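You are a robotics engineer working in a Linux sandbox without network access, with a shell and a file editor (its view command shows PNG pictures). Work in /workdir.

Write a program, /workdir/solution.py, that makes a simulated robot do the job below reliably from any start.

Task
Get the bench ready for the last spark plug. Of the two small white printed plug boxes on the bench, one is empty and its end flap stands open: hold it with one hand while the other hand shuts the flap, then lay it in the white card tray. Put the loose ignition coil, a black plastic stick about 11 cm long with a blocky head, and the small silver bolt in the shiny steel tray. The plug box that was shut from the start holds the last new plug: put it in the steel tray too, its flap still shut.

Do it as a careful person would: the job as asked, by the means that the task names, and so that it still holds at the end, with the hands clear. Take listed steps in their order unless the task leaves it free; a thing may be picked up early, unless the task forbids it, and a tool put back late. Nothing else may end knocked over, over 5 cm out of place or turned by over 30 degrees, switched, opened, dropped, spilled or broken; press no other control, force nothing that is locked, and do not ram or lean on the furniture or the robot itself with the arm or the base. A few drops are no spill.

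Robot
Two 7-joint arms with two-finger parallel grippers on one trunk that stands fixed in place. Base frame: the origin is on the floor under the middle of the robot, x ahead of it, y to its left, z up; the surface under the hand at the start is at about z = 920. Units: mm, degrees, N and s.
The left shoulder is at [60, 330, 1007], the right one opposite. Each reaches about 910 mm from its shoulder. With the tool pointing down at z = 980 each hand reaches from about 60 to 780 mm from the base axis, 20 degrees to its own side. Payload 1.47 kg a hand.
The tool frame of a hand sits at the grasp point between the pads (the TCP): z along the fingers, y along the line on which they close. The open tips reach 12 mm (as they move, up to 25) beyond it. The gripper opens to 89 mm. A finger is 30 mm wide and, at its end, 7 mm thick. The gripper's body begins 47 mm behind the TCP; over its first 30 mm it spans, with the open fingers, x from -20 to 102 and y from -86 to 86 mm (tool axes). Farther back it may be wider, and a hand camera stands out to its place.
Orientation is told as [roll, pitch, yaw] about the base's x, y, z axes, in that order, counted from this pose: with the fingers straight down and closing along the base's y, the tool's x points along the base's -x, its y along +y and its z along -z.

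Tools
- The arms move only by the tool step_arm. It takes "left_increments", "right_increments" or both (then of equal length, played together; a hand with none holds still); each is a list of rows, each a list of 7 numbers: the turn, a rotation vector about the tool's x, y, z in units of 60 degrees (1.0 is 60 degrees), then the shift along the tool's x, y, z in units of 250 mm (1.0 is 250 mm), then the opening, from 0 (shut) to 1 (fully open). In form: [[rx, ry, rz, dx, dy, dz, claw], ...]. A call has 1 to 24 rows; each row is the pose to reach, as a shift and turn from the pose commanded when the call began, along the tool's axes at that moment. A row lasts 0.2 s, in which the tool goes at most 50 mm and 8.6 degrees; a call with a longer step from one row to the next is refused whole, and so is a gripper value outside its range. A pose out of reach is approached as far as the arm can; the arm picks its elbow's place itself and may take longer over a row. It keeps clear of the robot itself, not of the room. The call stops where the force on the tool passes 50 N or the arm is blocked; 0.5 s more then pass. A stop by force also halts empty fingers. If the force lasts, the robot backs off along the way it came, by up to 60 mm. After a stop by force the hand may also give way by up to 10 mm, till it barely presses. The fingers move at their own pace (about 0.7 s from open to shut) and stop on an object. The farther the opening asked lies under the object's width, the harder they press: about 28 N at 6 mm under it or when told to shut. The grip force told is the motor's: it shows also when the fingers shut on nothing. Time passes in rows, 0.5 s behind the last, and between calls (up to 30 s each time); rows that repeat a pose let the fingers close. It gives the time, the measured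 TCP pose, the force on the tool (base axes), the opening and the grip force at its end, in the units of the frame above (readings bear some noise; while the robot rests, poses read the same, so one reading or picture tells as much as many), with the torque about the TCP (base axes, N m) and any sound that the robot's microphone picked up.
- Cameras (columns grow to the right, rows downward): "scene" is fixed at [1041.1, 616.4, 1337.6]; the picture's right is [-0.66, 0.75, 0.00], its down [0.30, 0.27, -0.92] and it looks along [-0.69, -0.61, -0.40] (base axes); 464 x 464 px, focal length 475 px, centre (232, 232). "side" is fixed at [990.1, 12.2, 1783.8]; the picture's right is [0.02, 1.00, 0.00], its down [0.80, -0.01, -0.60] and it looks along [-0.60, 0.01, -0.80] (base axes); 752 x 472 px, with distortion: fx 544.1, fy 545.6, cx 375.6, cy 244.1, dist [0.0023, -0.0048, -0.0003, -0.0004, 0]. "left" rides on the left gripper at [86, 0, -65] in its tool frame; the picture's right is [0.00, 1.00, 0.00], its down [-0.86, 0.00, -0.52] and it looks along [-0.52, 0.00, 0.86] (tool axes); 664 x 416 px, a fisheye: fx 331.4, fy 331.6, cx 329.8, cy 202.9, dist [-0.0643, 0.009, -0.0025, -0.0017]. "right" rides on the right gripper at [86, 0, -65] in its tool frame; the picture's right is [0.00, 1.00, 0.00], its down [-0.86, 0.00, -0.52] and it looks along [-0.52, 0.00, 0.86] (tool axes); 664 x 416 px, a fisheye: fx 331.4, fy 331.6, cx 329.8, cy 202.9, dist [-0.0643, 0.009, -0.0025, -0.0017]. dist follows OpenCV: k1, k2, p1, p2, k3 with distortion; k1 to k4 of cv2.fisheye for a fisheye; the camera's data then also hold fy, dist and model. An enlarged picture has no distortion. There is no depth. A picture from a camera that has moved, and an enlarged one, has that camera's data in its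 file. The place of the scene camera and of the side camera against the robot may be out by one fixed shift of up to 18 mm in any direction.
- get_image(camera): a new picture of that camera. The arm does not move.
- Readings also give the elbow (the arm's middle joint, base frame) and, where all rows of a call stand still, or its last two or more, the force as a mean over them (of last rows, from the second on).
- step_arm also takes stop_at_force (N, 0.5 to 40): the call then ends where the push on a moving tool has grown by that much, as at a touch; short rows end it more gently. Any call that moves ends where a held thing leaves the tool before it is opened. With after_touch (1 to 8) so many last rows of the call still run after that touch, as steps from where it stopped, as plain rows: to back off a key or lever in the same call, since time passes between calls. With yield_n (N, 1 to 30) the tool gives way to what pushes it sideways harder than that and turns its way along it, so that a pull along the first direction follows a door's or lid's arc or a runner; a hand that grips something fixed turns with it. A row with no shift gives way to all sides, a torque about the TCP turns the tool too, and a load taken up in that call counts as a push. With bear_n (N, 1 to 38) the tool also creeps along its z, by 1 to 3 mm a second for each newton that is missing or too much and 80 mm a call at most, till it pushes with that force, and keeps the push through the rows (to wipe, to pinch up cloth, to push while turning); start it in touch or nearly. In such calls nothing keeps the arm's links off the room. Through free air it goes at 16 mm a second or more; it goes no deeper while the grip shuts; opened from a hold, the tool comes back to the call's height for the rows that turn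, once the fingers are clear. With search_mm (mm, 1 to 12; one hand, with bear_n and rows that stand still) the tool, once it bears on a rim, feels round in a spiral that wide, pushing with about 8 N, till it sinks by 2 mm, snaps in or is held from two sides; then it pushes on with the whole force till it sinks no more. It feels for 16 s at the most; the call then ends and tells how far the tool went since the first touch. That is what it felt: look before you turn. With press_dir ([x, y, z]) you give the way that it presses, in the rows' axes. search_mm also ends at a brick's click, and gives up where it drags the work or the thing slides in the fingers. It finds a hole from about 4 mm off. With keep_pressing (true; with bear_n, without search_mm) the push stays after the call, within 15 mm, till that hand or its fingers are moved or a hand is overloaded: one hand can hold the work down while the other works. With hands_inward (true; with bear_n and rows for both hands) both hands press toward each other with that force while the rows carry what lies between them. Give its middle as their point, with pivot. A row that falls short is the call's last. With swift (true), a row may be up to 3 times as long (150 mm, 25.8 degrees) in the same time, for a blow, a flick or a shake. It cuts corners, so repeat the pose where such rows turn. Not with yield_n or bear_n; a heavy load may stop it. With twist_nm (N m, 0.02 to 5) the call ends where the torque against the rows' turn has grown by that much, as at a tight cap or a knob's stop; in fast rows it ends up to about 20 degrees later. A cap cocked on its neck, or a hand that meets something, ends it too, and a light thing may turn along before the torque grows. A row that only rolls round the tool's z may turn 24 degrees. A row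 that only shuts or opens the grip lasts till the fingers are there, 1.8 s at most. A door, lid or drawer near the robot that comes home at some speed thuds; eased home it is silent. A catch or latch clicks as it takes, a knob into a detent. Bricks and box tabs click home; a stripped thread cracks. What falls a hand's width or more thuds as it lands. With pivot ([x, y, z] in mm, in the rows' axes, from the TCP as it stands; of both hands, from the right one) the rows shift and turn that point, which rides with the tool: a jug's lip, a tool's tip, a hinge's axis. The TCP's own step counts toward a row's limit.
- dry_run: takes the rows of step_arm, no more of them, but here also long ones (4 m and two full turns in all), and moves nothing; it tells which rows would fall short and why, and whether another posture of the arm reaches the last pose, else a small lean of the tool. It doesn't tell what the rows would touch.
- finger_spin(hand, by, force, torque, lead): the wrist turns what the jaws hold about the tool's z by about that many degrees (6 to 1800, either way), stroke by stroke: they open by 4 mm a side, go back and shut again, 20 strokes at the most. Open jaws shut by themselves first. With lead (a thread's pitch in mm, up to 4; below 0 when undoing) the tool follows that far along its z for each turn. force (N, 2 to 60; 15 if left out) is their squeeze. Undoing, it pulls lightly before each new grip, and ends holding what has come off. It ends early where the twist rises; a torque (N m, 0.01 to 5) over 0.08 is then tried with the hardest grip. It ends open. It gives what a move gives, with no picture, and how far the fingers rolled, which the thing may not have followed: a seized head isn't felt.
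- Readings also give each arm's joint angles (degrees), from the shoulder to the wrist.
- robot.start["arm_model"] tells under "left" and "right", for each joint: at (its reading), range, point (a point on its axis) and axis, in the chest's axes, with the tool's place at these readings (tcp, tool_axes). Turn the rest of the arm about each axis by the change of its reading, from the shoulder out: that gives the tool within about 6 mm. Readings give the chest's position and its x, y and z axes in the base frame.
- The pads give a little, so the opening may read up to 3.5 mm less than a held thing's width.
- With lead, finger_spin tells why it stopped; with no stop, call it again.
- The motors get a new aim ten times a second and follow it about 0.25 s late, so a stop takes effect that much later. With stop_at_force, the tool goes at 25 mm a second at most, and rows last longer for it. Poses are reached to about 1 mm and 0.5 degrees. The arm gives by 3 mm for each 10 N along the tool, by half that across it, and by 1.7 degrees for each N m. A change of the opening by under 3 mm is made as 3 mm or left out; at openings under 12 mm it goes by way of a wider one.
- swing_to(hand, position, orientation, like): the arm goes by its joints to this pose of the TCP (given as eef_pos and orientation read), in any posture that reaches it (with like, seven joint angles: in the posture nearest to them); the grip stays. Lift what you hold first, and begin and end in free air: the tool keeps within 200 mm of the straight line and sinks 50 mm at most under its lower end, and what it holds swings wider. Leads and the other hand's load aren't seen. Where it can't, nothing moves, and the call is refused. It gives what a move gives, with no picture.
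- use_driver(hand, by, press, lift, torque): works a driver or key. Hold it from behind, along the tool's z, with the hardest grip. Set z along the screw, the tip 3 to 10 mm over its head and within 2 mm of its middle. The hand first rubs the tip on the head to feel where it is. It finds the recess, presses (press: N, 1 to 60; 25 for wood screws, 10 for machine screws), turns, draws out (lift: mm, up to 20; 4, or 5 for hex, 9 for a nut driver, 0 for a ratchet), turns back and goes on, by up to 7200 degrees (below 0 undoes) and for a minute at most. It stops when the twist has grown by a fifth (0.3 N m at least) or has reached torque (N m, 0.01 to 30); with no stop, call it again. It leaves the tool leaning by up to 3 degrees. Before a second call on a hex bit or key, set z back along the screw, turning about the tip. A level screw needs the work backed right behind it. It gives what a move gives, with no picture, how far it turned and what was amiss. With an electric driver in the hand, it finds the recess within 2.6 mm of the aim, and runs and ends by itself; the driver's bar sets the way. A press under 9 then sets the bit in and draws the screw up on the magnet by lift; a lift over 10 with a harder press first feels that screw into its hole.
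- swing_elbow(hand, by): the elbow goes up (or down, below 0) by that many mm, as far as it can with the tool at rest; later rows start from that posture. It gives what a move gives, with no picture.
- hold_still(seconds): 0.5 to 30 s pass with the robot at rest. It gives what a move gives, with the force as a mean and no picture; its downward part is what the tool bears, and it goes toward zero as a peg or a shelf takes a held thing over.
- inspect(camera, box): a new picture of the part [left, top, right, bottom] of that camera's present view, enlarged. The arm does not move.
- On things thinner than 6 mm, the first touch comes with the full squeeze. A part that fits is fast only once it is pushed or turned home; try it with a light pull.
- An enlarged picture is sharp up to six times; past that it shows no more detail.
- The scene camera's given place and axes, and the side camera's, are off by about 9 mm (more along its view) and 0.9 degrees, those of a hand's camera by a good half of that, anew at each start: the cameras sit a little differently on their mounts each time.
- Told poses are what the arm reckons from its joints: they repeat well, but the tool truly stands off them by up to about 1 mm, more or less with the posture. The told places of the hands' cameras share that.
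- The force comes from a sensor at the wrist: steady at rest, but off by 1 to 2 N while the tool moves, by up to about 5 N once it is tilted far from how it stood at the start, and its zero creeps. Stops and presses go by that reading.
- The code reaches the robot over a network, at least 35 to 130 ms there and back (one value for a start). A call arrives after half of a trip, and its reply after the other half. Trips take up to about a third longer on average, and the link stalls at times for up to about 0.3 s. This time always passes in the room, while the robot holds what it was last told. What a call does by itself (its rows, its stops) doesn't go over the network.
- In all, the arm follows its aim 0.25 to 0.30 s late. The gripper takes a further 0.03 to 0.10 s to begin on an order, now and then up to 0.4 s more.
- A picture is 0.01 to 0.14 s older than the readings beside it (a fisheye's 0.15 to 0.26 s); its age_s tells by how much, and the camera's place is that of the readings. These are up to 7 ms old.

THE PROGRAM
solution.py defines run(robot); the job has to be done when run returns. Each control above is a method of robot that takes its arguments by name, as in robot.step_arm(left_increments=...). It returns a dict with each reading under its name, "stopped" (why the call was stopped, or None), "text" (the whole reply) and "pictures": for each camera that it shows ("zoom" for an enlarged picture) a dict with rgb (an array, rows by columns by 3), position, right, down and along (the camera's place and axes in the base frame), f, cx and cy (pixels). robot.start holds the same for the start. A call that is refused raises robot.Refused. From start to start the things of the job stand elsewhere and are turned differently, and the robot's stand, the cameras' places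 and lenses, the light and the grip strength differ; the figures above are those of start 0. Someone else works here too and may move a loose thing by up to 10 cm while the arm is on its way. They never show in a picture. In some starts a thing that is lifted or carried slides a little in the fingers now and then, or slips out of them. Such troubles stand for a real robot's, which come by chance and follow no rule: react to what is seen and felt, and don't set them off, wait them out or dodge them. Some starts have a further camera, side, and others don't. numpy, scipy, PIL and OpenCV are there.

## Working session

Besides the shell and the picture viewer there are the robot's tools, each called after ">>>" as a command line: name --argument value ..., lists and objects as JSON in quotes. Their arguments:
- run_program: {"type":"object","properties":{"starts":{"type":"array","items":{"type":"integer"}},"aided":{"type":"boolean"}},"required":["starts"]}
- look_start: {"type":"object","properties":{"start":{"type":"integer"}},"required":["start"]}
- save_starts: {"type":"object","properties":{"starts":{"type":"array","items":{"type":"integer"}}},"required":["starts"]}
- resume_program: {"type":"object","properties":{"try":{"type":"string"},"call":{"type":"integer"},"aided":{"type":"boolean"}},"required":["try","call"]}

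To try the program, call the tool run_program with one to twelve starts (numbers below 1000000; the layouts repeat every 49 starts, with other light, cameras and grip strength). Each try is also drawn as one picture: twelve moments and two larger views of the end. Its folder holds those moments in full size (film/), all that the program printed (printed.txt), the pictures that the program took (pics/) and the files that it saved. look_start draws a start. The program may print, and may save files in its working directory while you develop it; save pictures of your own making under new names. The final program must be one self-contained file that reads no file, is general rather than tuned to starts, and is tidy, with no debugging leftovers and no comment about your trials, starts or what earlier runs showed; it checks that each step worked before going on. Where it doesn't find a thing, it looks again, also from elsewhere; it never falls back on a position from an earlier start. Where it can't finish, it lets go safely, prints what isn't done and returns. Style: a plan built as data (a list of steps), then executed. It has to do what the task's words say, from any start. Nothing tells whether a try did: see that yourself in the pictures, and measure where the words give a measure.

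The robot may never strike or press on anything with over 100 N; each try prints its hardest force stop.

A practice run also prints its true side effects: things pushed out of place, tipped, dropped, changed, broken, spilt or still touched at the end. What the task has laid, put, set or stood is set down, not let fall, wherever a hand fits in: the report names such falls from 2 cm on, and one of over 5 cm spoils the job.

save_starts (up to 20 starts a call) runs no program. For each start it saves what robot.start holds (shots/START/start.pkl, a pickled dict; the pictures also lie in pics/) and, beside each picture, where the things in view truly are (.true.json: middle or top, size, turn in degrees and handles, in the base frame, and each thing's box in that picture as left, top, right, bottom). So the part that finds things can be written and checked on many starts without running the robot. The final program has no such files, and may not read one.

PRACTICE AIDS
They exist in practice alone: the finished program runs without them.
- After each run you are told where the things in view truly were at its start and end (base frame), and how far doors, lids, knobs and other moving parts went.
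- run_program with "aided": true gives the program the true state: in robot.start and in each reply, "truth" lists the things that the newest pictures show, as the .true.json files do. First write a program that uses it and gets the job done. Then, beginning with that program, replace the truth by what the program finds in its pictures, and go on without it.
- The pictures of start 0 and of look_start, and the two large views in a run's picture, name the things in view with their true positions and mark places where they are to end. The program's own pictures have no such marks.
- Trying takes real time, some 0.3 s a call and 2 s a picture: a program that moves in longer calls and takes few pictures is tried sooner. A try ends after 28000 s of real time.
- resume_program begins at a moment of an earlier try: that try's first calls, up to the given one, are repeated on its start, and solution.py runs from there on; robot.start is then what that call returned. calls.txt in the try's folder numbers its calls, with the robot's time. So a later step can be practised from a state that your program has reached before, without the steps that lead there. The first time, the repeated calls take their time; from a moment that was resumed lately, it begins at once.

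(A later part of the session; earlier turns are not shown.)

```bash
cd /workdir; wc -l src/*; cat dev/build.sh; cat src/00_head.py src/10_view.py
```

```text
  136 src/00_head.py
  185 src/10_view.py
  180 src/20_shapes.py
  274 src/30_find.py
  228 src/40_arm.py
  239 src/50_plan.py
  486 src/60_job.py
   46 src/70_run.py
 1774 total
#!/bin/bash
cd /workdir; cat src/*.py > solution.py; [ "$1" = final ] || cat dev/debug.py >> solution.py; [ -n "$2" ] && cat "$2" >> solution.py; python3 -m py_compile solution.py && wc -l solution.py
"""Get the bench ready for the last spark plug.

Lengths are in mm, angles in degrees, poses are 4 x 4 matrices in the base frame.
The frame of a thing has x along its length and z up, and lies on its long axis.
"""
from collections import Counter
from copy import copy
from dataclasses import dataclass, field
from functools import lru_cache
from itertools import combinations, product

import cv2
import numpy as np
from scipy.optimize import least_squares
from scipy.spatial.transform import Rotation

BENCH = 920.0
X, Y, Z = np.eye(3)
HANDS = ("right", "left")


class Trouble(Exception):
    """A step did not work out; the message says what was seen or felt."""


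# ---------------------------------------------------------------- geometry

def turn(axis, degrees):
    """The rotation matrix about a unit axis."""
    angle = np.radians(degrees)
    skew = np.array([[0, -axis[2], axis[1]], [axis[2], 0, -axis[0]], [-axis[1], axis[0], 0]])
    return np.eye(3) + np.sin(angle) * skew + (1 - np.cos(angle)) * skew @ skew


def frame(position=(0, 0, 0), axes=np.eye(3)):
    pose = np.eye(4)
    pose[:3, :3], pose[:3, 3] = axes, position
    return pose


def lying(x, y, z, yaw):
    return frame((x, y, z), turn(Z, yaw))


def levelled(pose, z):
    return lying(*pose[:2, 3], z, heading(pose[:3, 0]))


def shifted(pose, offset):
    return frame(offset) @ pose


def inverse(pose):
    return frame(-pose[:3, :3].T @ pose[:3, 3], pose[:3, :3].T)


def placed(pose, points):
    return np.asarray(points, float) @ pose[:3, :3].T + pose[:3, 3]


def unit(vector):
    return vector / np.linalg.norm(vector, axis=-1, keepdims=True)


def heading(vector):
    return np.degrees(np.arctan2(vector[1], vector[0]))


def apart(a, b):
    """The distance between two poses, seen from above."""
    return np.linalg.norm(a[:2, 3] - b[:2, 3])


def rotvec(axes):
    return Rotation.from_matrix(axes).as_rotvec(degrees=True)


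def angle_between(a, b):
    return np.linalg.norm(rotvec(a[:3, :3].T @ b[:3, :3]))


def difference(a, b):
    """How far two poses differ, with a degree counted as a millimetre."""
    return np.linalg.norm(a[:3, 3] - b[:3, 3]) + angle_between(a, b)


def between(a, b, share):
    spin = Rotation.from_rotvec(share * rotvec(a[:3, :3].T @ b[:3, :3]), degrees=True).as_matrix()
    return frame(a[:3, 3] + share * (b[:3, 3] - a[:3, 3]), a[:3, :3] @ spin)


def line(a, b, stride=40.0):
    """The poses of a straight way, one for each row of a move."""
    count = int(max(np.linalg.norm(b[:3, 3] - a[:3, 3]) / stride, angle_between(a, b) / 7.5)) + 1
    return [between(a, b, (k + 1) / count) for k in range(count)]


def facing(yaw, lean=0.0):
    """Tool axes with the fingers down and the camera towards yaw, then leant so that the camera rises."""
    return turn(Z, yaw) @ np.diag([1.0, -1.0, -1.0]) @ turn(Y, lean)


def nudge(values):
    """The pose of a shift and a rotation vector."""
    return frame(values[:3], Rotation.from_rotvec(values[3:], degrees=True).as_matrix())


def block(xs, ys, zs, spacing=5.0):
    """Points that fill a block."""
    ticks = [np.linspace(a, b, int(np.ceil(abs(b - a) / spacing)) + 1) for a, b in (xs, ys, zs)]
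    return np.stack(np.meshgrid(*ticks), -1).reshape(-1, 3)


def tip_reach(gap):
    """How far the finger tips stand beyond the TCP at an opening."""
    return np.sqrt(55.0 ** 2 - ((gap - 18.0) / 2) ** 2) - 30.0


def jaw_blocks(gap):
    """The fingers, their linkage and the front of the gripper's body, in the tool frame."""
    tip, inner = tip_reach(gap), gap / 2
    finger = [((-15, 15), (inner, inner + 7), (tip - 8, tip)),
              ((-15, 15), (inner, inner + 14), (tip - 38, tip - 8)),
              ((-17, 17), (inner, inner + 30), (tip - 56, tip - 38)),
              ((-19, 19), (inner, max(inner + 42, 62)), (tip - 80, tip - 56))]
    mirrored = [(xs, (-ys[1], -ys[0]), zs) for xs, ys, zs in finger]
    return finger + mirrored + [((-26, 26), (-52, 52), (-80, -47))]


@lru_cache(maxsize=None)
def hand_points(gap):
    """Points that stand for the whole hand with its camera, in the tool frame."""
    blocks = jaw_blocks(gap) + [((66, 104), (-18, 18), (-90, -47)), ((-56, -26), (-25, 25), (-130, -90))]
    return np.concatenate([block(*spans, 7.5 if spans[2][1] > 0 else 15) for spans in blocks])


# ---------------------------------------------------------------- pictures

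@dataclass
class Sheet:
    """A level grid of cells: rows run along y, columns along x."""
    x: float
    y: float
    columns: int
    rows: int
    cell: float

    @classmethod
    def around(cls, point, reach, cell):
        count = 2 * int(reach / cell) + 1
        return cls(point[0] - count // 2 * cell, point[1] - count // 2 * cell, count, count, cell)

    def points(self, z):
        columns, rows = np.meshgrid(np.arange(self.columns), np.arange(self.rows))
        return self.point(columns, rows, z)

    def point(self, column, row, z):
        x, y = self.x + column * self.cell, self.y + row * self.cell
        return np.stack([x, y, np.full_like(x, z, dtype=float)], -1)

    def cells(self, points):
        return (np.asarray(points)[..., :2] - (self.x, self.y)) / self.cell


def sample(image, pixels, outside=0.0):
    """The image's values at pixels that lie between its grid points."""
    spots = np.asarray(pixels, np.float32).reshape(-1, 2)
    count = len(spots)
    grid = np.resize(spots, (count // 1024 + 1, np.clip(count, 1, 1024), 2))
    values = cv2.remap(image, grid, None, cv2.INTER_LINEAR, borderValue=(outside,) * 4)
    return values.reshape(-1, *image.shape[2:])[:count].reshape(*np.shape(pixels)[:-1], *image.shape[2:])


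def blurred(image, sigma):
    return cv2.GaussianBlur(image, (0, 0), sigma)


class View:
    """One picture of a hand's fisheye camera, with the geometry that it was taken with."""

    def __init__(self, picture, tool, gap, mount_error):
        self.rgb = np.asarray(picture["rgb"], np.float32)
        self.told = frame(picture["position"], np.c_[picture["right"], picture["down"], picture["along"]])
        self.focal = np.array([picture["f"], picture.get("fy", picture["f"])])
        self.centre = np.array([picture["cx"], picture["cy"]])
        self.bend = picture["dist"]
        self.tool, self.gap = tool, gap
        self.correct(mount_error)
        self.tone = self.tones()

    def correct(self, mount_error):
        """Takes the camera's true place on its mount into account."""
        self.pose = self.told @ mount_error
        self.eye = self.pose[:3, 3]
        self.clear = self.unhidden()

    def pixels(self, points):
        local = (np.asarray(points, float) - self.eye) @ self.pose[:3, :3]
        off = np.maximum(np.linalg.norm(local[..., :2], axis=-1, keepdims=True), 1e-9)
        return self.centre + self.focal * local[..., :2] / off * self.bent(np.arctan2(off, local[..., 2:]))

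    def bent(self, angle):
        square = np.minimum(angle, 1.3) ** 2
        k1, k2, k3, k4 = self.bend
        return angle * (1 + square * (k1 + square * (k2 + square * (k3 + square * k4))))

    def unhidden(self):
        """1 where the picture shows the room rather than the hand or the lens's rim."""
        rows, columns = np.indices(self.rgb.shape[:2])
        mask = (np.hypot(columns - self.centre[0], rows - self.centre[1]) < 0.475 * rows.shape[1]).astype(np.uint8)
        for spans in jaw_blocks(self.gap):
            cv2.fillConvexPoly(mask, self.silhouette(placed(self.tool, block(*spans, 15))), 0)
        return cv2.erode(mask, np.ones((7, 7), np.uint8), borderValue=0).astype(np.float32)

    def silhouette(self, points):
        return cv2.convexHull(np.clip(self.pixels(points), -9999, 9999).round().astype(np.int32))

    def without(self, points, margin=3.0):
        """This view, leaving out what a convex body and a margin around it cover."""
        view, outline = copy(self), self.silhouette(points)
        width = 2 * margin * self.focal[0] / np.linalg.norm(points.mean(0) - self.eye)
        view.clear = cv2.polylines(cv2.fillConvexPoly(self.clear.copy(), outline, 0), [outline], True, 0,
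                                   int(width) + 1)
        return view

    def over_bench(self, image):
        """An image's values all over the bench, each weighted by how well this view shows its place."""
        spots = block((250, 850), (-600, 600), (BENCH, BENCH), 8)
        return sample(image, self.pixels(spots)), self.shows(spots) * self.detail(spots)

    def is_dazzled(self):
        """Whether much of the bench is burnt out to white."""
        darkest, weights = self.over_bench(self.rgb.min(-1))
        return weights @ (darkest > 245) > 0.3 * weights.sum()

    def tones(self):
        """How much cooler (bluer) and how much lighter than the bench's wood each pixel is."""
        logs = np.log(blurred(self.rgb, 0.7) + 10)
        tone = np.dstack([logs[..., 2] - logs[..., 0], logs.mean(-1)])
        values, weights = self.over_bench(tone)
        order = np.argsort(values[:, 0])
        share = np.cumsum(weights[order]) / max(weights.sum(), 1e-9)
        wood = order[(share > 0.1) & (share < 0.7) & (weights[order] > 0)]
        return tone - (np.average(values[wood], 0, weights[wood]) if len(wood) else tone.mean((0, 1))).astype("f4")

    def detail(self, points):
        """Pixels to the square mm of a level surface at these points."""
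        rays = self.eye - points
        return self.focal[0] ** 2 * np.maximum(rays[..., 2], 1.0) / np.linalg.norm(rays, axis=-1) ** 3

    def shows(self, points):
        return sample(self.clear, self.pixels(points)) > 0.99

    def flat(self, sheet, z, image):
        """The picture laid out on a level plane, and where that is valid."""
        pixels = self.pixels(sheet.points(z))
        return sample(image, pixels), sample(self.clear, pixels) > 0.99


WORK_AREA = Sheet(150.0, -660.0, 440, 661, 2.0)


def grain_matches(views):
    """Pairs of bench points at which two views show the same patch of wood grain."""
    half, search = 16, 11
    grains = []
    for view in views:
        light, valid = view.flat(WORK_AREA, BENCH, view.tone[..., 1].copy())
        steep = np.linalg.norm(WORK_AREA.points(BENCH) - view.eye, axis=-1) < 1.7 * (view.eye[2] - BENCH)
        grains.append((np.tanh((blurred(light, 0.8) - blurred(light, 5.0)) / 0.06), valid & steep))
    matches = []
    for a, b in combinations(range(len(views)), 2):
        reach = half + search
        shared = cv2.erode((grains[a][1] & grains[b][1]).astype(np.uint8), np.ones((2 * reach + 1,) * 2, np.uint8),
                           borderValue=0)
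        for row, column in 12 * np.argwhere(shared[::12, ::12]):
            patch = grains[a][0][row - half:row + half + 1, column - half:column + half + 1]
            field = grains[b][0][row - reach:row + reach + 1, column - reach:column + reach + 1]
            score = cv2.matchTemplate(field, patch, cv2.TM_CCOEFF_NORMED)
            _, best, _, (u, v) = cv2.minMaxLoc(score)
            if best < 0.6 or not (0 < u < 2 * search and 0 < v < 2 * search):
                continue
            dv, du = np.gradient(score[v - 1:v + 2, u - 1:u + 2])
            mixed = (du[2, 1] - du[0, 1]) / 2
            curve = -np.array([[2 * (du[1, 2] - du[1, 1]), mixed], [mixed, 2 * (dv[2, 1] - dv[1, 1])]])
            if np.linalg.eigvalsh(curve)[0] < 0.004:
                continue
            slide = np.linalg.solve(curve, [du[1, 1], dv[1, 1]]) + (u - search, v - search)
            here = WORK_AREA.point(column, row, BENCH)
            there = WORK_AREA.point(column + slide[0], row + slide[1], BENCH)
            matches.append((a, b, placed(inverse(views[a].pose), here), placed(inverse(views[b].pose), there),
                            np.linalg.cholesky(curve / (1.05 - best)).T))
    return matches


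def calibrate(views, mount_error):
    """The error of the camera's mount that makes all views of the bench's grain agree."""
    for _ in range(2):
        matches = grain_matches(views)
        if len(matches) < 20:
            break
        first, second, rays_first, rays_second, weights = map(np.array, zip(*matches))
        told = np.array([view.told for view in views])

        def misfit(values):
            poses = told @ nudge(values)
            spots = []
            for index, rays in ((first, rays_first), (second, rays_second)):
                eyes, rays = poses[index, :3, 3], np.einsum("nij,nj->ni", poses[index, :3, :3], rays)
                spots.append((eyes + rays * (BENCH - eyes[:, 2:]) / rays[:, 2:])[:, :2])
            return np.r_[np.einsum("nij,nj->ni", weights, spots[0] - spots[1]).ravel(), values / (8, 8, 8, 1, 1, 1)]

        values = np.zeros(6)
        for loss, scale in (("soft_l1", 1.0), ("cauchy", 0.5)):
            values = least_squares(misfit, values, loss=loss, f_scale=scale).x
        mount_error = nudge(values)
        for view in views:
            view.correct(mount_error)
    return mount_error
```

```bash
cd /workdir; cat src/20_shapes.py src/30_find.py
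```

```text
# ---------------------------------------------------------------- what the things look like

EDGE_TONE = np.float32([0.15, 0.3])


def ramp(values, start, end):
    return np.clip((values - start) / (end - start), 0, 1)


def plain(tone):
    """White, grey or black, as opposed to wood and to strong colours."""
    return ramp(tone[..., 0], 0.07, 0.2) * ramp(tone[..., 0], 1.2, 0.9)


def paper(tone):
    return ramp(tone[..., 0], 0.07, 0.2) * ramp(tone[..., 1], -0.35, 0.15)


def black(tone):
    return plain(tone + np.float32([0.07, 0])) * ramp(tone[..., 1], -0.1, -0.5)


def clutter(tone):
    """Anything but bare wood, which turns warmer in the shade."""
    cool, light = tone[..., 0], tone[..., 1]
    return np.maximum.reduce([ramp(cool, 0.13, 0.27), ramp(cool - 0.3 * light, -0.15, -0.27),
                              ramp(light, -0.9, -1.3) * ramp(cool, -0.15, 0.05)])


def edge(start, end, faces, radius=0.0, spacing=4.0):
    """Samples of an edge: place, direction, the normals of its two faces, and a radius if it is round."""
    start, end = np.array(start, float), np.array(end, float)
    count = max(int(np.linalg.norm(end - start) / spacing), 1)
    return [np.r_[start + (end - start) * (k + 0.5) / count, unit(end - start), *faces, radius] for k in range(count)]


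def cuboid_edges(xs, ys, zs, spacing=4.0):
    spans, samples = (xs, ys, zs), []
    for along, first, second in product(range(3), (0, 1), (0, 1)):
        a, b = (along + 1) % 3, (along + 2) % 3
        ends = np.zeros((2, 3))
        ends[:, along], ends[:, a], ends[:, b] = spans[along], spans[a][first], spans[b][second]
        samples += edge(*ends, (np.eye(3)[a] * (2 * first - 1), np.eye(3)[b] * (2 * second - 1)), 0, spacing)
    return samples


def rod_edges(start, end, radius, spacing=4.0):
    return [sample for side in (Y, -Y) for sample in edge(start * X, end * X, (side, 0 * side), radius, spacing)]


def rim_edges(outline, z):
    samples = []
    for start, end in zip(outline, np.roll(outline, -1, 0)):
        along = np.r_[end - start, 0]
        samples += edge(np.r_[start, z], np.r_[end, z], (Z, unit(np.cross(along, Z))), spacing=6.0)
    return samples


def rounded(half_length, half_width, radius):
    """The outline of a rectangle with round corners, anticlockwise."""
    angles = np.radians([quarter + step for quarter in range(0, 360, 90) for step in (0.1, 30, 60, 89.9)])
    ways = np.c_[np.cos(angles), np.sin(angles)]
    return np.sign(ways) * (half_length - radius, half_width - radius) + radius * ways


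def mirrored_outline(upper):
    """The outline of a thing that is alike on both sides, from the points of one side, tip first."""
    upper = np.array(upper, float)
    return np.r_[upper, upper[::-1] * (1, -1)]


@dataclass(eq=False)
class Shape:
    """What a thing looks like as it lies.

    Its frame is `rest` above what it lies on and `top` under its highest part; the outline shows best at `level`.
    `marks` are pairs of points of which the first is bluer. A sighting counts from the merit `least` on, and
    `wary` weighs the signs that the outline is only part of something larger.
    """
    rest: float
    top: float
    level: float
    outline: np.ndarray
    colour: callable
    edges: list
    least: float
    wary: float
    marks: tuple = ()
    two_ended: bool = True

    def __post_init__(self):
        self.edges = np.array(self.edges)
        self.reach = np.linalg.norm(self.outline, axis=1).max()
        self.length = np.ptp(self.outline[:, 0])
        self.middle = frame((self.outline[:, 0].min() + self.length / 2) * X)
        self.margin = min(9.0, 0.4 * self.reach)
        self.small = self.reach < 30
        surround = 18.0 if self.small else self.margin
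        spots = block((-1, 1), (-1, 1), (0, 0), 0.035) * (self.reach + surround) + Z * self.level
        depth = self.depth(spots)
        self.inner = spots[depth > 0.2 * self.margin]
        ring = spots[(depth < -0.3 * self.margin) & (depth > -surround)]
        beyond = block((0.3 * self.margin, min(0.7 * self.reach, 24)), (-1, 1), (0, 0), 1) * (1, 0.5 * self.margin, 1)
        self.around = [ring[ring[:, 1] > 0], ring[ring[:, 1] < 0],
                       (self.outline[:, 0].max(), 0, self.level) + beyond,
                       (self.outline[:, 0].min(), 0, self.level) - beyond]
        rim = np.concatenate([np.linspace(a, b, int(np.linalg.norm(b - a) / 6) + 1, endpoint=False)
                              for a, b in zip(self.outline, np.roll(self.outline, -1, 0))])
        self.body = np.concatenate([np.c_[rim, np.full(len(rim), z)] for z in (-self.rest, self.top)])

    def depth(self, points):
        """How far inside the outline points lie, seen from above; negative outside."""
        start, run = self.outline, np.roll(self.outline, -1, 0) - self.outline
        offset = np.asarray(points)[..., None, :2] - start
        along = np.clip((offset * run).sum(-1) / (run * run).sum(-1), 0, 1)
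        distance = np.linalg.norm(offset - along[..., None] * run, axis=-1).min(-1)
        crossing = (offset[..., 1] < 0) != (offset[..., 1] < run[:, 1])
        side = (offset[..., 0] * run[:, 1] - offset[..., 1] * run[:, 0]) * run[:, 1] < 0
        return np.where((crossing & side).sum(-1) % 2, distance, -distance)


BOX_WIDTH = 25
HINGE = np.array([51.0, 0.0, 12.5])
FLAP_LENGTH = 25.0
FLAP_OPEN = 130.0


def on_flap(angle, along, across=0.0):
    """A point of the flap in the box's frame; the flap hangs from the hinge at 0 and is level at 90."""
    return HINGE + along * np.array([np.sin(np.radians(angle)), 0, -np.cos(np.radians(angle))]) + across * Y


def flap_edges(angle):
    corners = [on_flap(angle, along, across) for along, across in
               ((2, -12.5), (FLAP_LENGTH, -12.5), (FLAP_LENGTH, 12.5), (2, 12.5))]
    return [sample for a, b in zip(corners, corners[1:]) for sample in edge(a, b, (Z, 0 * Z), spacing=2.5)]


def flap_face(angle):
    return np.array([on_flap(angle, along, across) for along, across in product((10, 14, 18, 22), (-9, -3, 3, 9))])


def box_shape(flap=None):
    """A plug box with a green band at its far end and a blue digit by its flap, which is shut or at an angle."""
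    band = block((-48.5, -42), (-9, 9), (12.5, 12.5), 6.5)
    digit = block((44.5, 44.5), (-8, 9), (12.5, 12.5), 3.5)
    marks = np.r_[band, digit], np.r_[block((-38, -37.5), (-9, 9), (12.5, 12.5), 6.5), digit - 8 * X]
    edges = cuboid_edges((-50, 50.5), (-12.5, 12.5), (-12.5, 12.5)) + edge((-40, -12, 12.5), (-40, 12, 12.5), (Z, Z))
    end = 50.5 if flap is None else on_flap(flap, FLAP_LENGTH)[0]
    shape = Shape(12.5, 12.5, 12.5, mirrored_outline([(end, 12.5), (-50, 12.5)]), paper,
                  edges + ([] if flap is None else flap_edges(flap)), 0.44, 0.4, marks)
    if flap is not None:
        shape.body = np.r_[shape.body, [on_flap(flap, FLAP_LENGTH, y) for y in (-12.5, 12.5)]]
    return shape


def coil_shape(side):
    """The coil, whose mounting tab sticks out to one side (1 or -1) of its head."""
    plain_side = [(54, 10.5), (-17, 10.5), (-17, 15), (-43, 15), (-43, 5), (-54, 5)]
    tab_side = plain_side[:3] + [(-31, 15), (-31, 33), (-38, 33), (-38, 15)] + plain_side[3:]
    outline = np.r_[np.array(tab_side) * (1, side), np.array(plain_side[::-1]) * (1, -side)]
    edges = (cuboid_edges((-43, -17), (-15, 15), (-12, 12)) + rod_edges(-12, 52, 10.7, 3.0)
             + cuboid_edges((-53, -46), (-5, 5), (-4, 4)) + edge((55, -7, 0), (55, 7, 0), (X, 0 * X), spacing=2.0))
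    tab = block((-36, -33), (22 * side, 30 * side), (2, 2), 3)
    return Shape(12.0, 13.0, 2.0, outline, black, edges, 0.58, 0.6, (tab, tab * (1, -1, 1)))


BOXES = SHUT_BOX, OPEN_BOX = box_shape(), box_shape(FLAP_OPEN)
COILS = coil_shape(1), coil_shape(-1)
BOLT = Shape(4.5, 7.0, 0.0, mirrored_outline([(13.5, 3), (-7, 3), (-7, 5.5), (-14.5, 4.5)]), plain,
             rod_edges(-6, 13, 3.0, 2.0) + rod_edges(-14, -10, 4.5, 1.3) + rod_edges(-9, -7.5, 5.9, 0.7)
             + edge((13.8, -2, 0), (13.8, 2, 0), (X, 0 * X), spacing=1.0)
             + edge((-14.7, -3, 0), (-14.7, 3, 0), (-X, 0 * X), spacing=1.5), 0.42, 1.2)
CARD_TRAY = Shape(0.0, 30.0, 30.0, rounded(70, 45, 1), plain, cuboid_edges((-70, 70), (-45, 45), (0, 30), 7.0),
                  0.36, 0.3, two_ended=False)
STEEL_TRAY = Shape(0.0, 25.0, 24.5, rounded(74.5, 54.5, 16), plain,
                   rim_edges(rounded(74.5, 54.5, 16), 24.5) + rim_edges(rounded(72, 52, 13.5), 24.5),
                   0.48, 0.2, two_ended=False)


# ---------------------------------------------------------------- finding things

@dataclass
class Sighting:
    """A shape fitted to pictures, and how well each kind of evidence bears it out (0 to 1)."""
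    shape: Shape
    pose: np.ndarray
    edges: float
    seen: float
    marks: float
    inner: float
    around: float

    @property
    def match(self):
        return self.edges + 0.25 * self.marks

    @property
    def merit(self):
        return self.match - 0.5 * (1 - self.inner) - self.shape.wary * self.around

    @property
    def in_view(self):
        return self.seen > (0.7 if self.shape.small else 0.3)

    @property
    def sure(self):
        return self.in_view and self.merit >= self.shape.least

    @property
    def fair(self):
        """Whether it would be sure but for what lies close by."""
        return self.in_view and self.merit + 0.8 * self.shape.wary * self.around >= self.shape.least


def best_views(views, point, count=4):
    """The views that show the most detail at a point."""
    near = np.r_[[point], point + 25 * X[None], point - 25 * X[None], point + 25 * Y[None], point - 25 * Y[None]]
    merit = [view.detail(point) * view.shows(near).mean() ** 2 for view in views]
    return [views[k] for k in np.argsort(merit)[::-1][:count] if merit[k] > 0.15 * max(merit)]


def edge_pairs(edges, eye, spread):
    """Points just to either side of the edges that can be seen from a place, with a weight for each pair."""
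    place, along, first, second, radius = np.split(edges, [3, 6, 9, 12], axis=1)
    ray = unit(eye - place)
    across = unit(np.cross(along, ray))
    across *= np.where(((first + second) * across).sum(1, keepdims=True) < 0, -1, 1)
    facing = ((first * ray).sum(1) > 0.05).astype(int) + ((second * ray).sum(1) > 0.05)
    weight = np.where(second.any(1), np.choose(facing, (0, 1, 0.6)), 1)
    middle, shown = place + radius * across, weight > 0
    return (middle - spread * across)[shown], (middle + spread * across)[shown], weight[shown]


def tones_at(view, poses, points):
    """The tones at points of a thing for each of its possible poses, and whether the view shows them."""
    pixels = view.pixels(points @ poses[:, :3, :3].transpose(0, 2, 1) + poses[:, None, :3, 3])
    return sample(view.tone, pixels), sample(view.clear, pixels) > 0.99


def edge_evidence(edges, views, poses, spread):
    """For each pose, how clearly the edges show; and the share of them that is in view."""
    total, shown, possible = np.zeros(len(poses)), np.zeros(len(poses)), 1e-9
    middle = poses[len(poses) // 2]
    for view in views:
        grain = np.linalg.norm(view.eye - middle[:3, 3]) / view.focal[0]
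        inner, outer, weight = edge_pairs(edges, placed(inverse(middle), view.eye), max(spread, 1.3 * grain))
        (a, shows_a), (b, shows_b) = tones_at(view, poses, inner), tones_at(view, poses, outer)
        contrast = (((a - b) / EDGE_TONE) ** 2).sum(-1) ** 0.75
        weight = weight / grain
        total += (shows_a * shows_b * contrast / (1 + contrast)) @ weight
        shown += (shows_a * shows_b) @ weight
        possible += weight.sum()
    return total / np.maximum(shown, 0.35 * possible), shown / possible


def mark_evidence(shape, views, poses):
    """For each pose, how clearly the shape's print shows where it should."""
    if not shape.marks or not views:
        return np.zeros(len(poses))
    values = []
    for view in views:
        (ink, shows_ink), (blank, shows_blank) = (tones_at(view, poses, points) for points in shape.marks)
        values.append((np.tanh((ink[..., 0] - blank[..., 0]) / 0.35) * shows_ink * shows_blank).mean(1))
    return np.mean(values, 0)


def colour_evidence(colour, views, pose, points):
    """The share of a thing's points that show a colour."""
    total, weight = 0.0, 1e-9
    for view in views:
        tone, shows = tones_at(view, pose[None], points)
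        total += (colour(tone) * shows).sum() * view.detail(pose[:3, 3])
        weight += max(shows.sum(), 0.3 * len(points)) * view.detail(pose[:3, 3])
    return total / weight


def surround_evidence(shape, views, pose):
    """How much there is but wood beyond a shape's outline, at its ends or along its sides; the unseen counts a bit."""
    beside = [view.without(placed(pose, shape.body), 1.0) for view in views]
    shares = [colour_evidence(clutter, beside, pose, points)
              + 0.3 * (1 - np.any([view.shows(placed(pose, points)) for view in views], 0).mean())
              for points in shape.around]
    return np.sqrt(np.mean(np.square(shares)))


def run_on_evidence(shape, views, pose):
    """How clearly a shape's edges run on beyond one of its ends, as those of a shaft or a tray's wall do."""
    beyond = np.array([pose @ frame(side * shape.length * X) for side in (1, -1)])
    return edge_evidence(shape.edges, views, beyond, 1.2)[0].max() ** 2


def variations(pose, freedoms, spans, counts):
    """Poses on a grid around one; freedoms 0 to 2 are shifts along its axes, 3 to 5 turns about them."""
    steps = np.zeros((int(np.prod(counts)), 6))
    steps[:, freedoms] = list(product(*(np.linspace(-s, s, n) if n > 1 else [0] for s, n in zip(spans, counts))))
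    moves = np.tile(np.eye(4), (len(steps), 1, 1))
    moves[:, :3, :3], moves[:, :3, 3] = Rotation.from_rotvec(steps[:, 3:], degrees=True).as_matrix(), steps[:, :3]
    return pose @ moves


LEVEL_FREEDOMS, HELD_FREEDOMS = [0, 1, 5], [0, 2, 4]


def fit(shape, views, pose, spans=(8, 6, 8), freedoms=LEVEL_FREEDOMS, on_wood=True):
    """Moves a shape from a rough pose to where it fits the views best."""
    spans = np.array(spans, float)
    counts = 2 * np.clip(np.ceil(spans / (2, 2, 3)), 2, 7).astype(int) + 1
    for _ in range(4):
        poses = variations(pose, freedoms, spans, counts)
        steps = 2 * spans / (counts - 1)
        merit = edge_evidence(shape.edges, views, poses, steps[:2].max())[0]
        merit += 0.25 * mark_evidence(shape, views, poses) - 0.001 * np.linalg.norm(poses - pose, axis=(1, 2))
        pose = poses[np.argmax(merit)]
        spans, counts = steps * 0.9, np.array([5, 5, 5])
    return judge(shape, views, pose, on_wood)


def judge(shape, views, pose, on_wood=True):
    edges, seen = edge_evidence(shape.edges, views, pose[None], 1.2)
    return Sighting(shape, pose, edges[0], seen[0], mark_evidence(shape, views, pose[None])[0],
                    colour_evidence(shape.colour, views, pose, shape.inner),
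                    run_on_evidence(shape, views, pose) + (surround_evidence(shape, views, pose) if on_wood else 0))


def overview(views, sheet, z, colour):
    """All views merged on a level plane: a colour's share, and edges as vectors of twice their direction."""
    total = np.zeros((sheet.rows, sheet.columns, 3), np.float32)
    weights = np.full((sheet.rows, sheet.columns, 1), 1e-4, np.float32)
    for view in views:
        tone, valid = view.flat(sheet, z, blurred(view.tone, 0.8))
        dy, dx = np.gradient(tone / EDGE_TONE * (2.5 / sheet.cell), axis=(0, 1))
        xx, yy, xy = (dx * dx).sum(-1), (dy * dy).sum(-1), (dx * dy).sum(-1)
        weight = (valid * view.detail(sheet.points(z)) ** 2)[..., None].astype(np.float32)
        total += weight * np.dstack([colour(tone), (xx - yy) / (1 + xx + yy), 2 * xy / (1 + xx + yy)])
        weights += weight
    return total / weights


def template(shape, yaw, cell):
    """What a shape that is turned by yaw looks like in an overview."""
    size = 2 * int((shape.reach + shape.margin) / cell + 2) + 1
    outline = shape.outline @ turn(Z, yaw)[:2, :2].T / cell + size // 2
    corners = np.round(16 * outline).astype(np.int32)
    body = cv2.fillPoly(np.zeros((size, size), np.uint8), [corners], 1, shift=4)
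    ring = (cv2.distanceTransform(1 - body, cv2.DIST_L2, 3) * cell < shape.margin) & (body == 0)
    lines = np.zeros((size, size, 3), np.float32)
    for start, end in zip(corners, np.roll(corners, -1, 0)):
        double = 2 * np.radians(heading(end - start))
        cv2.line(lines, start.tolist(), end.tolist(), (1.0, -np.cos(double), -np.sin(double)), 1, shift=4)
    lines /= lines[..., 0].sum()
    lines[..., 0] = 0.7 * (body / body.sum() - ring / ring.sum())
    return lines


def likely_poses(shape, views, sheet, floor, count):
    """The rough poses at which an overview looks most like the shape, each with its score."""
    layers = cv2.split(overview(views, sheet, floor + shape.rest + shape.level, shape.colour))
    yaws = np.arange(0, 360 if shape.two_ended else 180, 15 if shape.small else 7.5)
    best, best_yaw = np.full(layers[0].shape, -1, np.float32), np.zeros(layers[0].shape)
    for yaw in yaws:
        kernels = cv2.split(template(shape, yaw, sheet.cell))
        score = sum(cv2.filter2D(a, -1, b, borderType=cv2.BORDER_CONSTANT) for a, b in zip(layers, kernels))
        best_yaw[score > best] = yaw
        best = np.maximum(best, score)
    for _ in range(count):
        _, score, _, (column, row) = cv2.minMaxLoc(best)
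        if score < 0.3:
            break
        pose = lying(*sheet.point(column, row, floor + shape.rest), best_yaw[row, column])
        yield score, pose
        outline = sheet.cells(placed(pose, np.c_[shape.outline, 0 * shape.outline[:, 0]])).astype(np.int32)
        cv2.fillPoly(best, [outline], -1)
        cv2.polylines(best, [outline], True, -1, int(8 / sheet.cell))


def search(shapes, views, sheet, count, allowed, floor=BENCH):
    """Sightings on a sheet of a thing that has one of these shapes, the best first."""
    first, on_wood, candidates, sightings = shapes[0], floor == BENCH, [], []
    for score, pose in likely_poses(first, views, sheet, floor, int(count * (300 / first.reach))):
        near = best_views(views, pose[:3, 3])
        if near and allowed(pose):
            candidates.append((score - first.wary * judge(first, near, pose, on_wood).around, pose, near))
    turns, spans = (0, 180) if first.two_ended else (0,), (22, 5, 7) if first in BOXES else (8, 6, 8)
    for _, pose, near in sorted(candidates, key=lambda candidate: -candidate[0])[:count]:
        fits = [fit(shape, near, pose @ first.middle @ lying(0, 0, 0, yaw) @ inverse(shape.middle), spans,
                    on_wood=on_wood) for shape, yaw in product(shapes, turns)]
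        sightings.append(max(fits, key=lambda sighting: sighting.merit))
    return sorted(sightings, key=lambda sighting: -sighting.merit)


def flap_evidence(views, pose, angles=(FLAP_OPEN,)):
    """How clearly a box's flap shows at the likeliest of these angles."""
    views = [view.without(placed(pose, SHUT_BOX.body), 0.5) for view in views]
    return max(np.sqrt(edge_evidence(np.array(flap_edges(angle)), views, pose[None], 1.5)[0][0]
                       * colour_evidence(plain, views, pose, flap_face(angle))) for angle in angles)


def mouth_evidence(view, pose):
    """How clearly a box's flap end shows as a hole, much darker than the card of its top."""
    end, top = block((50.5, 50.5), (-7, 7), (-7, 7)), block((10, 48), (-10, 10), (12.5, 12.5))
    end, top = (tones_at(view, pose[None], points)[0][..., 1] for points in (end, top))
    return ramp(np.percentile(top, 75) - np.median(end), 0.8, 2.0)


def shine_evidence(views, pose):
    """How widely the lightness within a tray spreads: steel mirrors both the lamps and the dark of the room."""
    spreads = []
    for view in views:
        tone, shows = tones_at(view, pose[None], CARD_TRAY.inner)
        if shows.mean() > 0.2:
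            spreads.append(np.ptp(np.percentile(tone[shows][:, 1], (5, 90))))
    return np.mean(spreads or 0.0)


def true_shape(sighting, views):
    """Tells apart things of much the same outline: the boxes by the flap, the trays by the shine."""
    views = best_views(views, sighting.pose[:3, 3])
    if sighting.shape in BOXES:
        return OPEN_BOX if flap_evidence(views, sighting.pose) > 0.5 else SHUT_BOX
    if sighting.shape is STEEL_TRAY and shine_evidence(views, sighting.pose) < 0.62:
        return CARD_TRAY
    return sighting.shape


def bench_outline(views):
    """The outline of the wooden top, in cells of the work area."""
    wood = overview(views, WORK_AREA, BENCH, lambda tone: 1 - clutter(tone))[..., 0] > 0.5
    wood = cv2.morphologyEx(wood.astype(np.uint8), cv2.MORPH_OPEN, np.ones((11, 11), np.uint8))
    patches = cv2.findContours(wood, cv2.RETR_EXTERNAL, cv2.CHAIN_APPROX_SIMPLE)[0]
    if not patches:
        raise Trouble("the bench's top is not to be seen")
    return cv2.convexHull(max(patches, key=cv2.contourArea))


@dataclass
class Room:
    """How far each cell of a sheet lies from the nearest thing in the way; negative within it."""
    sheet: Sheet
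    distances: np.ndarray

    @classmethod
    def seen(cls, views, sheet):
        layers = overview(views, sheet, BENCH + 10, clutter)
        taken = ((layers[..., 0] > 0.5) | (np.linalg.norm(layers[..., 1:], axis=-1) > 0.15)).astype(np.uint8)
        taken = cv2.morphologyEx(taken, cv2.MORPH_CLOSE, np.ones((int(12 / sheet.cell) | 1,) * 2, np.uint8))
        taken = cv2.morphologyEx(taken, cv2.MORPH_OPEN, np.ones((3, 3), np.uint8))
        outside, inside = (np.minimum(cv2.distanceTransform(m, cv2.DIST_L2, 5), 99) for m in (1 - taken, taken))
        return cls(sheet, (outside - inside) * sheet.cell)

    def at(self, points):
        return sample(self.distances.astype(np.float32), self.sheet.cells(points))
```

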